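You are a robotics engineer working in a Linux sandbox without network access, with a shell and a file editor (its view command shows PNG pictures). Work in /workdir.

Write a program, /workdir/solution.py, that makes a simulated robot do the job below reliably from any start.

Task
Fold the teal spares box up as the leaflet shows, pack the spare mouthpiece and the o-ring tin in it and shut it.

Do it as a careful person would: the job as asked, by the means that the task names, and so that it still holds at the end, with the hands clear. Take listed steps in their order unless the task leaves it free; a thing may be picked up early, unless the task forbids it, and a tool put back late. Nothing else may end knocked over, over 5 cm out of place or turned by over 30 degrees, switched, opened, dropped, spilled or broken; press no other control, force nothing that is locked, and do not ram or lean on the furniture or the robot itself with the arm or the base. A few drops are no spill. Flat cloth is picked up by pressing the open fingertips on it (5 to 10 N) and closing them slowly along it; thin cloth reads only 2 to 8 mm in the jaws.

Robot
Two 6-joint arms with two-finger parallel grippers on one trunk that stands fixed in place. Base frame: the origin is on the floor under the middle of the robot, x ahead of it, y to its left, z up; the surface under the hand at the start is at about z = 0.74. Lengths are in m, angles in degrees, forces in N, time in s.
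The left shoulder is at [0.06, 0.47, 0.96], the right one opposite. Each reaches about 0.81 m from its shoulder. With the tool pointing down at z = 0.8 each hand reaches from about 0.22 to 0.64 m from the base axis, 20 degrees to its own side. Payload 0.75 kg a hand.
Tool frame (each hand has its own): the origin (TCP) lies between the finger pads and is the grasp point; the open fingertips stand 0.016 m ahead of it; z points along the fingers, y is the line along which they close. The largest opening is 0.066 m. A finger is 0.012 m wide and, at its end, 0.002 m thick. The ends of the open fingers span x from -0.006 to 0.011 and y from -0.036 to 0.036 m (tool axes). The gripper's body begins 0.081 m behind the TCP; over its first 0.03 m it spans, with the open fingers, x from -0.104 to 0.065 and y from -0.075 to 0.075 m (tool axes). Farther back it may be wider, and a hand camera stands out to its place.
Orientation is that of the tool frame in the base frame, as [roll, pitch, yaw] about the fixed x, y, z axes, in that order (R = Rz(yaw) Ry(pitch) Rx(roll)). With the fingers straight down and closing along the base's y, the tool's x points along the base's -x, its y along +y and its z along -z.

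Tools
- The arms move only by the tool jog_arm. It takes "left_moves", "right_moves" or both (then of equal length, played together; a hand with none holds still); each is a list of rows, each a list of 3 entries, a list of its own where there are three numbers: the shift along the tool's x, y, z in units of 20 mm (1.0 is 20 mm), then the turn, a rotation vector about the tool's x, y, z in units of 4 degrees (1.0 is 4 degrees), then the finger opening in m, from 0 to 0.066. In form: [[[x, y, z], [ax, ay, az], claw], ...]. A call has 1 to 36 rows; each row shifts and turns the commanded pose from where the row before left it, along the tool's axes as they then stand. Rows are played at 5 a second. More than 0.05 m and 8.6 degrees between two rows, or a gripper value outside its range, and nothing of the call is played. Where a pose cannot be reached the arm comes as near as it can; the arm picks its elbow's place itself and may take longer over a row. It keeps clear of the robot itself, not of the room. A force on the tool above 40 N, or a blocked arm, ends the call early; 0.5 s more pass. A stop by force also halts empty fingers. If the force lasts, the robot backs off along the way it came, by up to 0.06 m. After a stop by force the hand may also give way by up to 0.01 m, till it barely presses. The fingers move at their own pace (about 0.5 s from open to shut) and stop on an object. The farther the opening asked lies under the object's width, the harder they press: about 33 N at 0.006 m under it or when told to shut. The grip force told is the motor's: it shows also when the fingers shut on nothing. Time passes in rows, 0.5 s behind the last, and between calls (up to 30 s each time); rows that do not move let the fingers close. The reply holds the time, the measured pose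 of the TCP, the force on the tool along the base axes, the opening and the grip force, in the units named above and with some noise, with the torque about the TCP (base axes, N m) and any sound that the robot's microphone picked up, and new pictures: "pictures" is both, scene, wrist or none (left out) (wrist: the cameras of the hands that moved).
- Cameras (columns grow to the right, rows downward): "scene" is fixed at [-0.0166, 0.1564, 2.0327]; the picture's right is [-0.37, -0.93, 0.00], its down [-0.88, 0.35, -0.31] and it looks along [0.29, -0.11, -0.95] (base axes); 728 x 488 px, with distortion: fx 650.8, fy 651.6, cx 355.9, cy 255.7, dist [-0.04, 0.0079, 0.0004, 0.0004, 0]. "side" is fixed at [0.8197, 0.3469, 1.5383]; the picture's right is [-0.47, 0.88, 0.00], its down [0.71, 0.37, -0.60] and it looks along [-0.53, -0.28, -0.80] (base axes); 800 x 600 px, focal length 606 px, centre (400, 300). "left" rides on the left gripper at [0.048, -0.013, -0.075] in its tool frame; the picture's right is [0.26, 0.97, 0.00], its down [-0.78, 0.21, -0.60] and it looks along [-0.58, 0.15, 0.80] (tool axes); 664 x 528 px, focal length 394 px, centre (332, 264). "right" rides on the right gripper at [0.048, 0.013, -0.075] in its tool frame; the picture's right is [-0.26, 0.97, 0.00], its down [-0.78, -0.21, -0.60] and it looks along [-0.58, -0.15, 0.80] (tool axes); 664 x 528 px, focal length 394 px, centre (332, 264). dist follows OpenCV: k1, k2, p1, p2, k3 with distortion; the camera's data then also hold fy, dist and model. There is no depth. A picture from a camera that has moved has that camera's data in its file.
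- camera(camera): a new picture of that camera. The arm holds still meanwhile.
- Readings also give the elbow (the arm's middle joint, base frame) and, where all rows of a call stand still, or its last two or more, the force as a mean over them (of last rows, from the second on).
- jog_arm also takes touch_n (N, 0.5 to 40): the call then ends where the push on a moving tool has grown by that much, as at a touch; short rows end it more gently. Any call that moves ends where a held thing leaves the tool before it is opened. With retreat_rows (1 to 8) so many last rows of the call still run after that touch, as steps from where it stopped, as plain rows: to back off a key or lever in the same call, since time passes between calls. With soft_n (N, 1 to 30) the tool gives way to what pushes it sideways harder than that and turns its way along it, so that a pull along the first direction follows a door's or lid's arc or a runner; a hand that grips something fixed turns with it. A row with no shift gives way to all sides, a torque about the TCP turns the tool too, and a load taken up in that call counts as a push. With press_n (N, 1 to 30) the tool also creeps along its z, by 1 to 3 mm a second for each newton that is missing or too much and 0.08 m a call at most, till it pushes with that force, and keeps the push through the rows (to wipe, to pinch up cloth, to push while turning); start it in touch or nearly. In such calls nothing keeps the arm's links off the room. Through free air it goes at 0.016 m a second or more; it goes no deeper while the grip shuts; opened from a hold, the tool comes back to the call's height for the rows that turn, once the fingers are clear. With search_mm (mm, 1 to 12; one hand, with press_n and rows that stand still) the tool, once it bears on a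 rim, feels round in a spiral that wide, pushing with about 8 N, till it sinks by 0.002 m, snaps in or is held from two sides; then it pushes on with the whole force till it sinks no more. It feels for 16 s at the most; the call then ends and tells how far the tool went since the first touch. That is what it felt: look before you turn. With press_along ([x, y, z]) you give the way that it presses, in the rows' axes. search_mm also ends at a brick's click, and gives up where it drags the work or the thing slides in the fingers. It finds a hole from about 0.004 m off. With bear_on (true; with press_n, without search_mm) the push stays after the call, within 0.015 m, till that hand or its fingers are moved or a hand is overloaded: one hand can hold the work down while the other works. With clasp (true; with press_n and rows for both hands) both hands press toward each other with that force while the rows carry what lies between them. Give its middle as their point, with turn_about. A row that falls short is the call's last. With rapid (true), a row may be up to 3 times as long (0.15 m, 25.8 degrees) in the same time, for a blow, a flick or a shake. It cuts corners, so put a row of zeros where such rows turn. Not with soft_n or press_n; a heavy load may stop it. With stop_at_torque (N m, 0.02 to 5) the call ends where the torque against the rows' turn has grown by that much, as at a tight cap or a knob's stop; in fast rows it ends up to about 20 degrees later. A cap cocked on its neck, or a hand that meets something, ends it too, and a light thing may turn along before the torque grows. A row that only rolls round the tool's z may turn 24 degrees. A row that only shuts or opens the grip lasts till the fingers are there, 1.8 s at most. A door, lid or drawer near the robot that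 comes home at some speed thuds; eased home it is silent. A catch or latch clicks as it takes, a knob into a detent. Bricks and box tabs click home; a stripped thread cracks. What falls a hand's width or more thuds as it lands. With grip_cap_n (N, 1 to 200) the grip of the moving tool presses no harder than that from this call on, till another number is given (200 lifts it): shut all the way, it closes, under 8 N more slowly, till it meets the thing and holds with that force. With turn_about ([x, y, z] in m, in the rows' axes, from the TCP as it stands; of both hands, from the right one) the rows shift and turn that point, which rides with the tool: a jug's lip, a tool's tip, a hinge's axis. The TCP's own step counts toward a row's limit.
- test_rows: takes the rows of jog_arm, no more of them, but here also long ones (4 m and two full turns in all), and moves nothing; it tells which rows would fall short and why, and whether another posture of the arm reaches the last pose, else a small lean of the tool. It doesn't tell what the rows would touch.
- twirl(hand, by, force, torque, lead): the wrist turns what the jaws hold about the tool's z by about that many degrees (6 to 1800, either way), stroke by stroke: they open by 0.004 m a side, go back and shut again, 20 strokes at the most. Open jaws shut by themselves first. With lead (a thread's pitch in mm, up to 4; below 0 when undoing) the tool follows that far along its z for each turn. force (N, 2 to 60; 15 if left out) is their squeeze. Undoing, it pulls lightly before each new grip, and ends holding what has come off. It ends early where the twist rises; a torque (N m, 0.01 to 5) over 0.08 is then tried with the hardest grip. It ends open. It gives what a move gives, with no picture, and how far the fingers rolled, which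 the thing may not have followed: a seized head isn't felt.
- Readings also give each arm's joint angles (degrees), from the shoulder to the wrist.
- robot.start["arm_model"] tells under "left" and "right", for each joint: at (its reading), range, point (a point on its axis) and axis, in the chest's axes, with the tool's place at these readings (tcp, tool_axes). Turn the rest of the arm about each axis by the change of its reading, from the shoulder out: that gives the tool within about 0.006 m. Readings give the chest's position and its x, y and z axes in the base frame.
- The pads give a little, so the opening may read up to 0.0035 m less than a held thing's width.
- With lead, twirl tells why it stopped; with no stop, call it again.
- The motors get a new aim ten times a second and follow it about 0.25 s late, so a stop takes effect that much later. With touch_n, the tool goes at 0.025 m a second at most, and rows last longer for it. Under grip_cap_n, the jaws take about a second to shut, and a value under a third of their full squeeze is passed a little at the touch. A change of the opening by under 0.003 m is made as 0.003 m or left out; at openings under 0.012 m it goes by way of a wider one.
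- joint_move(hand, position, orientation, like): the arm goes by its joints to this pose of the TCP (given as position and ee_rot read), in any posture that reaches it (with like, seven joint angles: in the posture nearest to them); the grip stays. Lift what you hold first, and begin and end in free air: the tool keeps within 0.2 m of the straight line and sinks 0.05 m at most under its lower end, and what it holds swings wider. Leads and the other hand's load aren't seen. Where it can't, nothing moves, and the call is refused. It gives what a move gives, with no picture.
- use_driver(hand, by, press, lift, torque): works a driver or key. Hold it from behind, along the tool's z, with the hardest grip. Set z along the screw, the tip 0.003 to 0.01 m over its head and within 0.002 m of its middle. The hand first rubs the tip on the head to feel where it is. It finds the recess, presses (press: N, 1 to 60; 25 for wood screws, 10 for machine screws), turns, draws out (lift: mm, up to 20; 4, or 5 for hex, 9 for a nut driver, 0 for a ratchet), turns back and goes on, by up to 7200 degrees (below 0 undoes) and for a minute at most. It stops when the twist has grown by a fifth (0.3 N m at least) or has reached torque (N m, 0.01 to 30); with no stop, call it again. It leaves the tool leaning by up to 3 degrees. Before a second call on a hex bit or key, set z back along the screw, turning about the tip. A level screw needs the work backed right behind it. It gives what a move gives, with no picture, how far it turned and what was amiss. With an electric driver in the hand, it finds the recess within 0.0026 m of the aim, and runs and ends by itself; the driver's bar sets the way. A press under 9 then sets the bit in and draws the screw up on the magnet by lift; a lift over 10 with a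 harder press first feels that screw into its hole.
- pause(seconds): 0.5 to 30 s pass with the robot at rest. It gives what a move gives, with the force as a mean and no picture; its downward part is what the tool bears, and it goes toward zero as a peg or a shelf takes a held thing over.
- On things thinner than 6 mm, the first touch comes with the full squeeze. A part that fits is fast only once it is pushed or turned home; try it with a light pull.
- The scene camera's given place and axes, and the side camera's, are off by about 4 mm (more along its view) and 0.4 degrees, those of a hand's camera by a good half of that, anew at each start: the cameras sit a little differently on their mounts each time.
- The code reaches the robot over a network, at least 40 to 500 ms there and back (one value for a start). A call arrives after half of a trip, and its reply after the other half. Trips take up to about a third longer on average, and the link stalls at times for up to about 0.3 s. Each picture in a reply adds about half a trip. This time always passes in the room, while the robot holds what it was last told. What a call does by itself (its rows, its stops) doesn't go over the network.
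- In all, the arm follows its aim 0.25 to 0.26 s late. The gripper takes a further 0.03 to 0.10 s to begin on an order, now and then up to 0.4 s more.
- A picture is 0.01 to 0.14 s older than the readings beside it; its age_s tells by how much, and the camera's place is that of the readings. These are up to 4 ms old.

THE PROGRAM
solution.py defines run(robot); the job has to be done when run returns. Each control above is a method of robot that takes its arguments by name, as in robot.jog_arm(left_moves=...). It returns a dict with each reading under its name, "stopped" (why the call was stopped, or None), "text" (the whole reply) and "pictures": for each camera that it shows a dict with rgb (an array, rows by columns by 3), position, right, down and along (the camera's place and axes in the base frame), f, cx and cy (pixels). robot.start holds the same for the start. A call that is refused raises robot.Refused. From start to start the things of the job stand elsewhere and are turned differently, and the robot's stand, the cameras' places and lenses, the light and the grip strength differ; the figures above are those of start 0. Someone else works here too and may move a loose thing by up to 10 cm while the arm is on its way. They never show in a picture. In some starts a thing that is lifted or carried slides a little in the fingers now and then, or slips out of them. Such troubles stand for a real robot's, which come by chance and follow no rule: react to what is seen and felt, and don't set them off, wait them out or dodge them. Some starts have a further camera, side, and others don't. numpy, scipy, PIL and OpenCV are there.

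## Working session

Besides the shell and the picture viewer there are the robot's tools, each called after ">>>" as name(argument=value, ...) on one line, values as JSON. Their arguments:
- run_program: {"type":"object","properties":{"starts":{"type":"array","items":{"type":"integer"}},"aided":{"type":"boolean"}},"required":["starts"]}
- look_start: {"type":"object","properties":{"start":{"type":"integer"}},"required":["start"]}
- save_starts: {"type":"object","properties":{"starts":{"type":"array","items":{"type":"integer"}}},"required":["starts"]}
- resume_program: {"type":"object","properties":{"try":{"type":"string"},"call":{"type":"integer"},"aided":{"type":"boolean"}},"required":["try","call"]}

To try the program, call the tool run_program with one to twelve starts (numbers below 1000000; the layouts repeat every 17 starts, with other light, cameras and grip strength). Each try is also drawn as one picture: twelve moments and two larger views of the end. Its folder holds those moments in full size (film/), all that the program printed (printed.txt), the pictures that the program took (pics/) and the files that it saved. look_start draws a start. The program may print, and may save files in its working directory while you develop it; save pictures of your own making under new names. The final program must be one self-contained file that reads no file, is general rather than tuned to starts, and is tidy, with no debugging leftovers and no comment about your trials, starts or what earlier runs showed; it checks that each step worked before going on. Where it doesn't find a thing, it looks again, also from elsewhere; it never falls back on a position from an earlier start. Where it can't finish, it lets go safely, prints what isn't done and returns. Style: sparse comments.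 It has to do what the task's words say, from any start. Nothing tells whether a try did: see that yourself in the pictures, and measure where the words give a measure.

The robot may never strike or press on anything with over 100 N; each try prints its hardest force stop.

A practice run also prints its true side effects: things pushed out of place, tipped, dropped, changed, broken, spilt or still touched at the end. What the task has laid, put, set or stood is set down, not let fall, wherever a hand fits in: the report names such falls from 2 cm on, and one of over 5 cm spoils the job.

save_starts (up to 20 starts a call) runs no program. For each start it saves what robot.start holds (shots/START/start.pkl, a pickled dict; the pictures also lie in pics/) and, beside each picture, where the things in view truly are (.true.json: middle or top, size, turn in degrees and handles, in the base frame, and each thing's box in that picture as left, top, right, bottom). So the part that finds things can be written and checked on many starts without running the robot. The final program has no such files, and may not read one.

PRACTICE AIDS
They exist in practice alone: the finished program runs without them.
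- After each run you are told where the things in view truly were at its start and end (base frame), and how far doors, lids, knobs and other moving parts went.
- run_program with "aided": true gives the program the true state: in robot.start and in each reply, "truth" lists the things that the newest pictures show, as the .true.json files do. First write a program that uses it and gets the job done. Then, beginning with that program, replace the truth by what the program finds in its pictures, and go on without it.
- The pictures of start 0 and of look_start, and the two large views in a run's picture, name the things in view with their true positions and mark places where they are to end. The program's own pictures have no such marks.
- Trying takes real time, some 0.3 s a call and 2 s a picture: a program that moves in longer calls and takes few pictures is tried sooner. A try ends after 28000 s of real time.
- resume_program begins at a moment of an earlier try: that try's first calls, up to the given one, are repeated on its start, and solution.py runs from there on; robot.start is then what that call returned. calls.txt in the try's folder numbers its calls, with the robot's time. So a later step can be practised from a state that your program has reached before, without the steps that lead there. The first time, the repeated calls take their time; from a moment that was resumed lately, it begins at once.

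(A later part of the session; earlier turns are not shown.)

```bash
cd /workdir; ls; ls dev
```

```text
dev
mk.sh
pics
runs
shots
solution.py
start0
tmp
arm.py
box0.py
devkit.py
dry.py
e1.py
e2.py
e3.py
e4.py
e5.py
f1.py
f2.py
f3.py
f4.py
f5.py
g0.py
g1.py
g2.py
lib0.py
model.py
```

```bash
cd /workdir; cat dev/arm.py; cat dev/model.py
```

```text
import re
from collections import namedtuple

import cv2
import numpy as np
from scipy.ndimage import map_coordinates
from scipy.spatial.transform import Rotation

# Lengths are in mm and angles in degrees; metres appear only at the robot's interface.
HANDS = ('left', 'right')
TABLE = 740.0
OPEN = 66.0
Pose = namedtuple('Pose', 'p R gap push', defaults=[np.zeros(3)])


class Failed(Exception):
    pass


def unit(v):
    v = np.asarray(v, float)
    return v / np.linalg.norm(v)


def turn(axis, angle):
    return Rotation.from_rotvec(unit(axis) * angle, degrees=True).as_matrix()


def cos(a):
    return np.cos(np.radians(a))


def sin(a):
    return np.sin(np.radians(a))


X, Y, Z = np.eye(3)


def aim(heading, dip, roll=0.0):
    """Fingers pointing along a heading and dipping; at roll 0 the camera is underneath."""
    return turn(Z, heading) @ turn(Y, dip + 90) @ turn(Z, roll)


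def tip(point, R, gap=0.0, finger=0, across=4.2, push=(0, 0, 0)):
    """The pose that puts a fingertip (-1, +1 along tool y; 0: their middle) at a point."""
    return Pose(np.asarray(point, float) - R @ [across, finger * gap / 2, 16.0], R, gap,
                np.asarray(push, float))


# ---------------------------------------------------------------- arms

UPPER, FORE, HAND, CRANK = 305.9, 300.0, 199.7, 11.3
STIFFNESS = np.array([60.0, 175.0, 150.0, 45.0, 100.0, 30.0])


class Arm:
    """Kinematics of one arm, with the errors of its readings and its joint friction."""

    def __init__(self, name):
        self.name = name
        self.side = 1 if name == 'left' else -1
        self.shoulder = np.array([60.0, 470.0 * self.side, 960.0])
        self.error = np.zeros(12)
        self.sag = np.array([0.0, 1.05, 0.5, 0.0, 0.0, 0.0])
        self.friction = np.array([0.25, 0.68, 0.42, 0.15, 0.12, 0.35])
        self.slack, self.bent = np.zeros(6), np.zeros(6)
        self.command = self.goal = self.joints = self.read = None

    def inverse(self, p, R):
        w = p - HAND * R[:, 2] - self.shoulder
        d = np.linalg.norm(w)
        if d > UPPER + FORE - 2:
            raise Failed('the %s hand cannot reach' % self.name)
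        heading, rise = np.degrees([np.arctan2(w[1], w[0]), np.arcsin(w[2] / d)])
        a = np.degrees(np.arccos((UPPER ** 2 + d * d - FORE ** 2) / (2 * UPPER * d)))
        b = np.degrees(np.arccos((FORE ** 2 + d * d - UPPER ** 2) / (2 * FORE * d)))
        M = aim(heading, b - rise).T @ R
        wrist = np.degrees([np.arctan2(M[1, 2], M[0, 2]), np.arccos(np.clip(M[2, 2], -1, 1)),
                            np.arctan2(M[2, 1], -M[2, 0])])
        return np.r_[-self.side * heading, 90 - rise - a - CRANK, a + b + CRANK, wrist]

    def forward(self, q):
        heading = -self.side * q[0]
        upper, fore = aim(heading, q[1] + CRANK - 90), aim(heading, q[1] + q[2] - 90)
        R = fore @ Rotation.from_euler('ZYZ', q[3:], degrees=True).as_matrix()
        return self.shoulder + UPPER * upper[:, 2] + FORE * fore[:, 2] + HAND * R[:, 2], R

    def true_pose(self, q, error=None):
        e = self.error if error is None else error
        p, R = self.forward(q + e[:6])
        return p + R @ e[6:9] + e[9:], R

    def joints_for(self, pose):
        e = self.error
        return self.inverse(pose.p - pose.R @ e[6:9] - e[9:], pose.R) - e[:6]

    def take(self, reply):
        p = 1000 * np.array(reply[self.name + '_position'])
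        R = Rotation.from_euler('xyz', reply[self.name + '_ee_rot'], degrees=True).as_matrix()
        self.read = Pose(p, R, 1000 * reply[self.name + '_opening'])
        self.force = np.array(reply[self.name + '_wrist_force'])

    def here(self):
        return Pose(*self.true_pose(self.inverse(*self.read[:2])), self.read.gap)

    def restart(self):
        """After a stop the arm is told to stay where it is."""
        self.joints = self.inverse(*self.read[:2])
        self.command = self.forward(self.joints - self.sag * self.levers(self.joints))
        self.goal = self.here()._replace(gap=(self.goal or self.read).gap)
        self.slack[:], self.bent = 0, np.zeros(6)

    def levers(self, q):
        elbow, fore = UPPER * sin(q[1] + CRANK), FORE * cos(q[1] + q[2] - 90)
        hand = HAND * self.forward(q)[1][:, 2] @ aim(-self.side * q[0], 0)[:, 2]
        return np.array([1, (elbow + fore + 0.15 * hand) / 450, (fore + 0.4 * hand) / 280, 1, 1, 1])

    def bend(self, q, push):
        """How far the soft joints' aims must lie ahead for the fingertips to push with that force."""
        if not push.any():
            return np.zeros(6)
        ends = [p + 16 * R[:, 2] for p, R in map(self.forward, np.vstack([q, q + 0.01 * np.eye(6)]))]
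        return np.degrees((np.array(ends[1:]) - ends[0]) / np.radians(0.01) / 1000 @ push / STIFFNESS)

    def learn(self):
        """Adapts sag and friction to where a free move came to rest."""
        miss = np.clip(self.inverse(*self.read[:2]) - self.joints, -0.5, 0.5)
        self.sag += 0.2 * miss
        self.friction = np.clip(self.friction - 0.15 * miss * self.slack, 0, 1.2)

    def row(self, pose):
        """The jog row to a true pose; each joint's aim leads by its friction."""
        q = self.joints_for(pose)
        bend = self.bend(q, pose.push)
        self.slack = np.clip(self.slack + (q + bend - self.joints - self.bent) / 0.1, -1, 1)
        lead = self.slack * self.friction - self.sag * self.levers(q)
        p0, R0 = self.command
        p, R = self.command = self.forward(q + bend + lead)
        self.joints, self.bent, self.goal = q, bend, pose
        spin = Rotation.from_matrix(R0.T @ R).as_rotvec(degrees=True)
        return [(R0.T @ (p - p0) / 20).tolist(), (spin / 4).tolist(), float(np.clip(pose.gap, 0, OPEN)) / 1000]


def between(a, b, t):
    spin = Rotation.from_matrix(a.R.T @ b.R).as_rotvec()
    return Pose(a.p + t * (b.p - a.p), a.R @ Rotation.from_rotvec(t * spin).as_matrix(),
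                a.gap + t * (b.gap - a.gap), a.push + t * (b.push - a.push))


class Motion:
    def __init__(self, robot):
        self.robot = robot
        self.arms = {h: Arm(h) for h in HANDS}
        self.take(robot.start)
        for arm in self.arms.values():
            arm.restart()

    def take(self, reply):
        self.reply = reply
        for arm in self.arms.values():
            arm.take(reply)

    def play(self, paths):
        """Plays the poses row by row. A call that ends because the jaws lost something is taken up again."""
        while any(paths.values()):
            rows = {h + '_moves': [self.arms[h].row(p) for p in path[:36]] for h, path in paths.items()}
            self.take(self.robot.jog_arm(**rows))
            stop = self.reply['stopped'] or ('out of reach' if 'out of reach' in self.reply['text'] else None)
            if not stop:
                paths = {h: path[36:] for h, path in paths.items()}
                continue
            count = max(map(len, paths.values()))
            paths = {h: paths.get(h, [arm.goal] * count) for h, arm in self.arms.items()}
            for arm in self.arms.values():
                arm.restart()
            if 'left the tool' not in stop:
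                raise Failed(stop)
            row = min(int(re.search(r'row (\d+)', stop).group(1)), count) - 1
            paths = {h: [between(self.arms[h].goal, path[row], t) for t in (0.3, 0.7)] + path[row:]
                     for h, path in paths.items()}

    def grip(self, hand, gap, force=200):
        """Moves the fingers alone; they press no harder than the force from now on."""
        arm = self.arms[hand]
        arm.goal = arm.goal._replace(gap=gap)
        self.take(self.robot.jog_arm(**{hand + '_moves': [[[0, 0, 0], [0, 0, 0], gap / 1000]] * 3}, grip_cap_n=force))
        return arm.read.gap

    def move(self, step=25.0, rows=1, **ways):
        """Straight lines through the given true poses, both hands in time with each other."""
        ways = {h: [w] if isinstance(w, Pose) else w for h, w in ways.items()}
        paths = {h: [] for h in ways}
        last = {h: self.arms[h].goal for h in ways}
        for k in range(max(map(len, ways.values()))):
            target = {h: way[min(k, len(way) - 1)] for h, way in ways.items()}
            n = rows
            for h, b in target.items():
                angle = np.degrees(Rotation.from_matrix(last[h].R.T @ b.R).magnitude())
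                n = max(n, int(np.ceil(max(np.linalg.norm(b.p - last[h].p) / step, angle / 6,
                                               np.linalg.norm(b.push - last[h].push) / 5) - 1e-6)))
            for h, b in target.items():
                paths[h] += [between(last[h], b, (i + 1) / n) for i in range(n)]
            last = target
        return self.play(paths)

    def swing(self, **targets):
        """Through free air, by the joints."""
        ends = {h: (self.arms[h].joints, self.arms[h].joints_for(t)) for h, t in targets.items()}
        n = 1 + int(max(np.max(abs(b - a) / [4, 4, 4, 8, 6, 8]) for a, b in ends.values()))
        ways = {h: [Pose(*self.arms[h].true_pose(a + (b - a) * t), targets[h].gap)
                    for t in np.r_[1:n, n - 0.4, n - 0.1, n] / n] for h, (a, b) in ends.items()}
        self.move(step=36, **ways)
        for h in targets:
            self.arms[h].learn()

    def place(self, hand, pose):
        """An absolute move, after which the commanded pose is known again."""
        arm = self.arms[hand]
        q = arm.joints_for(pose)
        p, R = arm.forward(q)
        self.take(self.robot.joint_move(hand=hand, position=(p / 1000).tolist(),
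                                        orientation=Rotation.from_matrix(R).as_euler('xyz', degrees=True).tolist()))
        arm.command, arm.joints, arm.goal = (p, R), q, pose._replace(gap=arm.goal.gap)
        arm.slack[:] = 0


# ---------------------------------------------------------------- the box
# Box frame: u across the box, v toward the lid, w up from the table. Names end in the sign of u.

CARD = 1.6
Panel = namedtuple('Panel', 'parent pivot axis outline')


def make_panels():
    def strip(near, v0, far, v1):
        return [(-near, v0), (near, v0), (far, v1), (-far, v1)]

    flat = {'base': (None, (0, 0), X, strip(81, -59.6, 81, 59.6)),
            'front': ('base', (0, -59.6), -X, strip(79.4, -59.6, 79.4, -113.7)),
            'top': ('front', (0, -113.7), -X, strip(78.6, -113.7, 78.6, -118.3)),
            'inner': ('top', (0, -118.3), -X, strip(78.6, -118.3, 75.7, -171.5)),
            'back': ('base', (0, 59.6), X, strip(79.4, 59.6, 79.4, 113.7)),
            'lid': ('back', (0, 113.7), X, strip(77.5, 113.7, 77.5, 225.5)),
            'flap': ('lid', (0, 225.5), X, strip(73, 225.5, 61.4, 271.7))}
    outlines = {'side': [(81, -58), (135, -58), (135, 58), (81, 58)],
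                'front ear': [(82.5, -57.2), (133.5, -57.2), (133.5, -97.5), (123.5, -117.8), (82.5, -117.8)],
                'back ear': [(82.5, 57.2), (133.5, 57.2), (133.5, 95.4), (123.5, 115.4), (82.5, 115.4)],
                'wing': [(77.5, 118), (87.9, 120.2), (100.4, 130), (112.9, 147.3), (124.3, 169.4),
                         (124.3, 202), (77.5, 220.7)]}
    for s in (1, -1):
        hinges = {'side': ('base', (81 * s, 0), -s * Y), 'front ear': (named('side', s), (0, -57.2), -X),
                  'back ear': (named('side', s), (0, 57.2), X), 'wing': ('lid', (77.5 * s, 0), -s * Y)}
        for part, hinge in hinges.items():
            flat[named(part, s)] = hinge + ([(s * u, v) for u, v in outlines[part]],)
    panels = {}
    for name, (parent, pivot, axis, outline) in flat.items():
        outline = np.array(outline, float)
        if cv2.contourArea(outline.astype(np.float32), oriented=True) < 0:
            outline = outline[::-1]
        panels[name] = Panel(parent, np.r_[pivot, 0.0], axis, np.c_[outline, np.zeros(len(outline))])
    return panels


def named(part, s):
    return part + ('+' if s > 0 else '-')


def spin(vector):
    return cv2.Rodrigues(np.radians(np.asarray(vector, float)))[0]


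PANELS = make_panels()
HINGES = list(PANELS)[1:]
SHAPE = 3 + len(HINGES)


def placements(shape):
    """Each panel's rotation and shift, from the box's x, y, yaw and hinge angles."""
    placed = {'base': (spin(Z * shape[2]), np.array([shape[0], shape[1], TABLE + CARD / 2]))}
    for name, angle in zip(HINGES, shape[3:]):
        panel = PANELS[name]
        R, t = placed[panel.parent]
        fold = spin(panel.axis * angle)
        placed[name] = R @ fold, t + R @ (panel.pivot - fold @ panel.pivot)
    return np.array([R for R, _ in placed.values()]), np.array([t for _, t in placed.values()])


def rim_points(spacing=4.0):
    owner, points, ways = [], [], []
    for i, panel in enumerate(PANELS.values()):
        for a, b in zip(panel.outline, np.roll(panel.outline, -1, 0)):
            n = int(np.linalg.norm(b - a) / spacing)
            for t in (np.arange(n) + 0.5) / max(n, 1):
                owner.append(i), points.append(a + t * (b - a)), ways.append(unit(b - a))
    return np.array(owner), np.array(points), np.array(ways)


RIM_OWNER, RIM, RIM_WAY = rim_points()


def first_hit(placed, origin, rays):
    """How far along each ray the box is met (inf where it is missed), and on which panel."""
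    depth = np.full((len(PANELS), len(rays)), np.inf)
    for i, (panel, R, t) in enumerate(zip(PANELS.values(), *placed)):
        o, d = (origin - t) @ R, rays @ R
        s = -o[2] / np.where(abs(d[:, 2]) < 1e-9, 1e-9, d[:, 2])
        at = o + s[:, None] * d
        inward = np.cross(Z, np.roll(panel.outline, -1, 0) - panel.outline)
        inside = (at @ inward.T >= (inward * panel.outline).sum(1)).all(1) & (s > 0)
        depth[i, inside] = s[inside]
    return depth.min(0), depth.argmin(0)


# ---------------------------------------------------------------- seeing

class Picture:
    def __init__(self, name, data):
        self.name, self.rgb = name, np.ascontiguousarray(data['rgb'])
        self.position = 1000 * np.array(data['position'])
        self.axes = Rotation.from_matrix(np.c_[data['right'], data['down'], data['along']]).as_matrix()
        self.K = np.array([[data['f'], 0, data['cx']], [0, data.get('fy', data['f']), data['cy']], [0, 0, 1.0]])
        self.dist = np.array(data.get('dist', np.zeros(5)), float)
        colour = self.rgb.astype(np.float32)
        self.red, cyan = colour[..., 0], colour[..., 1:].mean(2)
        self.teal = (cyan - self.red) / (cyan + 20)
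        self.light = colour.max(2)

    def project(self, camera, points):
        q = (points - camera[0]) @ camera[1]
        x, y = (q[..., i] / np.maximum(q[..., 2], 1.0) for i in (0, 1))
        k1, k2, p1, p2, k3 = self.dist
        r2 = np.minimum(x * x + y * y, 2.0)
        k = 1 + r2 * (k1 + r2 * (k2 + r2 * k3))
        x, y = x * k + 2 * p1 * x * y + p2 * (r2 + 2 * x * x), y * k + p1 * (r2 + 2 * y * y) + 2 * p2 * x * y
        return np.stack([x, y], -1) * np.diag(self.K)[:2] + self.K[:2, 2]

    def rays(self, camera, pixels):
        flat = cv2.undistortPoints(np.asarray(pixels, float).reshape(-1, 1, 2), self.K, self.dist)[:, 0]
        return np.c_[flat, np.ones(len(flat))] @ camera[1].T

    @staticmethod
    def sample(plane, pixels):
        return map_coordinates(plane, [pixels[..., 1] - 0.5, pixels[..., 0] - 0.5], order=1, cval=np.nan)

    def teal_edges(self, pixels, normals, reach):
        """Where the teal ends along each outward normal; dark things may be hiding it and don't count."""
        steps = np.arange(-np.ceil(reach.max()) - 3, np.ceil(reach.max()) + 3.1, 0.5)
        line = pixels[:, None] + steps[None, :, None] * normals[:, None]
        teal, light, red = (self.sample(plane, line) for plane in (self.teal, self.light, self.red))
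        dark = 0.25 * np.median(self.light[self.teal > 0.25]) + 10
        drop = np.nan_to_num(teal[:, :-12] - teal[:, 12:])
        drop[(light[:, 12:] < 1.8 * dark) | (teal[:, 12:] > 0.15) | (light[:, :-12] < dark)] = 0
        drop[abs(steps[6:-6]) > reach[:, None]] = 0
        best = (drop * (1 - 0.3 * abs(steps[6:-6]) / reach[:, None])).argmax(1)
        window = best[:, None] + np.arange(13)
        rise = np.clip(np.diff(np.nan_to_num(np.take_along_axis(red, window, 1))), 0, None) ** 2
        offset = (rise * (steps[window[:, :-1]] + 0.25)).sum(1) / (rise.sum(1) + 1e-9)
        return offset, drop.max(1) > 0.2


class Tracker:
    """One Gaussian estimate of the box's shape and the errors of the arms and cameras, fed by the box's outline."""

    def __init__(self, motion):
        self.motion = motion
        spread = [5.0, 5.0, 2.0] + [0.3] * len(HINGES)
        self.errors, self.mounts, self.carried = {}, {}, {}
        for hand, arm in motion.arms.items():
            self.errors[hand] = slice(len(spread), len(spread) + 12)
            spread += [1.0, 0.7, 0.7, 3.0, 3.0, 3.0] + [2.5] * 3 + [4.0] * 3
            start = Picture(hand, motion.robot.start['pictures'][hand])
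            self.carried[hand] = (start.position - arm.read.p) @ arm.read.R, arm.read.R.T @ start.axes
        for name in HANDS + ('scene', 'side'):
            self.mounts[name] = slice(len(spread), len(spread) + 6)
            spread += list(np.array([3.0, 3.0, 5.0, 0.4, 0.4, 0.4]) * (0.4 if name in HANDS else 1))
        self.x, self.cov = np.zeros(len(spread)), np.diag(np.square(spread))
        for hand, arm in motion.arms.items():
            arm.error = self.x[self.errors[hand]]

    def __getitem__(self, hinge):
        return self.x[3 + HINGES.index(hinge)]

    def loosen(self, index, spread, value=None):
        if value is not None:
            self.x[index] = value
            self.cov[index, :] = self.cov[:, index] = 0
        self.cov[index, index] += spread ** 2

    def expect(self, hinge, angle, spread):
        self.loosen(3 + HINGES.index(hinge), spread, angle)

    def shaken(self, shift, yaw):
        for index, spread in enumerate((shift, shift, yaw)):
            self.loosen(index, spread)

    def camera(self, picture, x=None):
        x = self.x if x is None else x
        p, R = picture.position, picture.axes
        if picture.name in HANDS:
            arm, (offset, axes) = self.motion.arms[picture.name], self.carried[picture.name]
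            p, R = arm.true_pose(arm.inverse(p - R @ axes.T @ offset, R @ axes.T), x[self.errors[picture.name]])
            p, R = p + R @ offset, R @ axes
        mount = x[self.mounts[picture.name]]
        return p + R @ mount[:3], R @ spin(mount[3:])

    def outline(self, picture, camera, shape):
        """The rim points that stand against the background, with their pixels and outward normals."""
        R, t = placed = placements(shape)
        R, t = R[RIM_OWNER], t[RIM_OWNER]
        points = np.einsum('nij,nj->ni', R, RIM) + t
        pixels = picture.project(camera, points)
        size = picture.red.shape[::-1]
        keep = np.flatnonzero(((points - camera[0]) @ camera[1][:, 2] > 25) & (abs(pixels / size - 0.5) < 0.5).all(1))
        if len(keep) == 0:
            return keep, np.zeros((0, 3)), np.zeros((0, 2)), np.zeros((0, 2))
        R, points, pixels = R[keep], points[keep], pixels[keep]
        way = picture.project(camera, points + 0.1 * np.einsum('nij,nj->ni', R, RIM_WAY[keep])) - pixels
        normals = np.c_[way[:, 1], -way[:, 0]] / (np.linalg.norm(way, axis=1)[:, None] + 1e-9)
        scale = np.maximum(3.0 * picture.K[0, 0] / ((points - camera[0]) @ camera[1][:, 2]), 3.0)[:, None]
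        covered = [np.isfinite(first_hit(placed, camera[0], picture.rays(camera, pixels + k * scale * normals))[0])
                   for k in (-1, -0.3, 0.3, 1)]
        normals[covered[3]] *= -1
        clear = (covered[0] == covered[1]) & (covered[2] == covered[3]) & (covered[0] != covered[3])
        out = ((picture.project(camera, points + R[:, :, 2] * CARD / 2) - pixels) * normals).sum(1)
        local = RIM[keep] + np.outer(np.sign(out), Z) * CARD / 2
        return RIM_OWNER[keep][clear], local[clear], (pixels + abs(out)[:, None] * normals)[clear], normals[clear]

    def linearise(self, picture, x, wobble):
        def view(x, wobble):
            p, R = self.camera(picture, x)
            return p + R @ wobble[:3], R @ spin(wobble[3:])

        def points(shape):
            R, t = placements(shape)
            return np.einsum('nij,nj->ni', R[owner], local) + t[owner]

        camera = view(x, wobble)
        owner, local, pixels, normals = self.outline(picture, camera, x[:SHAPE])
        J, world, eps = np.zeros((len(owner), len(x) + 6)), points(x[:SHAPE]), 0.01
        here = picture.project(camera, world)
        index = np.arange(len(x) + 6)
        for i in np.r_[:SHAPE, index[self.errors.get(picture.name, slice(0))], index[self.mounts[picture.name]],
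                       index[-6:]]:
            z = np.r_[x, wobble] + eps * (index == i)
            there = (picture.project(camera, points(z[:SHAPE])) if i < SHAPE
                     else picture.project(view(z[:-6], z[-6:]), world))
            J[:, i] = ((there - here) * normals).sum(1) / eps
        return owner, pixels, normals, J

    def update(self, pictures):
        """Fits the estimate to the pictures; returns for each panel how many rim points agree and how many don't."""
        n = len(self.x)
        wobbles = np.concatenate([[0.5] * 3 + [0.15] * 3 if p.name in HANDS else [0.2] * 3 + [0.02] * 3
                                  for p in pictures])
        prior = np.diag(np.r_[np.zeros(n), wobbles ** 2])
        prior[:n, :n] = self.cov
        stiffness, mean = np.linalg.inv(prior), np.r_[self.x, np.zeros(len(wobbles))]
        z = mean.copy()
        for limit in (60, 40, 25, 15, 10, 6, 4, 3):
            rows, misses, reaches, owners = [np.zeros((0, len(z)))], [[]], [[]], [[]]
            for k, picture in enumerate(pictures):
                own = np.r_[:n, n + 6 * k:n + 6 * k + 6]
                owner, pixels, normals, J = self.linearise(picture, z[:n], z[own[n:]])
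                if len(owner) == 0 or not (picture.teal > 0.25).any():
                    continue
                reach = np.clip(3 * np.sqrt(((J @ prior[np.ix_(own, own)]) * J).sum(1)) + 2, 3, limit)
                miss, found = picture.teal_edges(pixels, normals, reach)
                rows.append(np.zeros((found.sum(), len(z))))
                rows[-1][:, own] = J[found]
                misses.append(miss[found]), reaches.append(reach[found]), owners.append(owner[found])
            J, miss, reach, owner = map(np.concatenate, (rows, misses, reaches, owners))
            step, noise = np.zeros(len(z)), np.maximum(reach / 4, 0.8)
            for _ in range(4):
                weight = 1 / (noise ** 2 + (miss - J @ step) ** 2) * (noise / (noise + abs(miss - J @ step) / 2))
                total = stiffness + (J.T * weight) @ J
                step = np.linalg.solve(total, J.T @ (weight * miss) + stiffness @ (mean - z))
            z += step
        self.x[:], self.cov = z[:n], np.linalg.inv(total)[:n, :n]
        for arm in self.motion.arms.values():
            arm.goal = Pose(*arm.true_pose(arm.joints), *arm.goal[2:])
        self.fit = len(miss), np.median(abs(miss - J @ step)) if len(miss) else 9
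        agree = abs(miss - J @ step) < 1.2
        return dict(zip(PANELS, np.bincount(owner[agree].astype(int), minlength=len(PANELS))))
```

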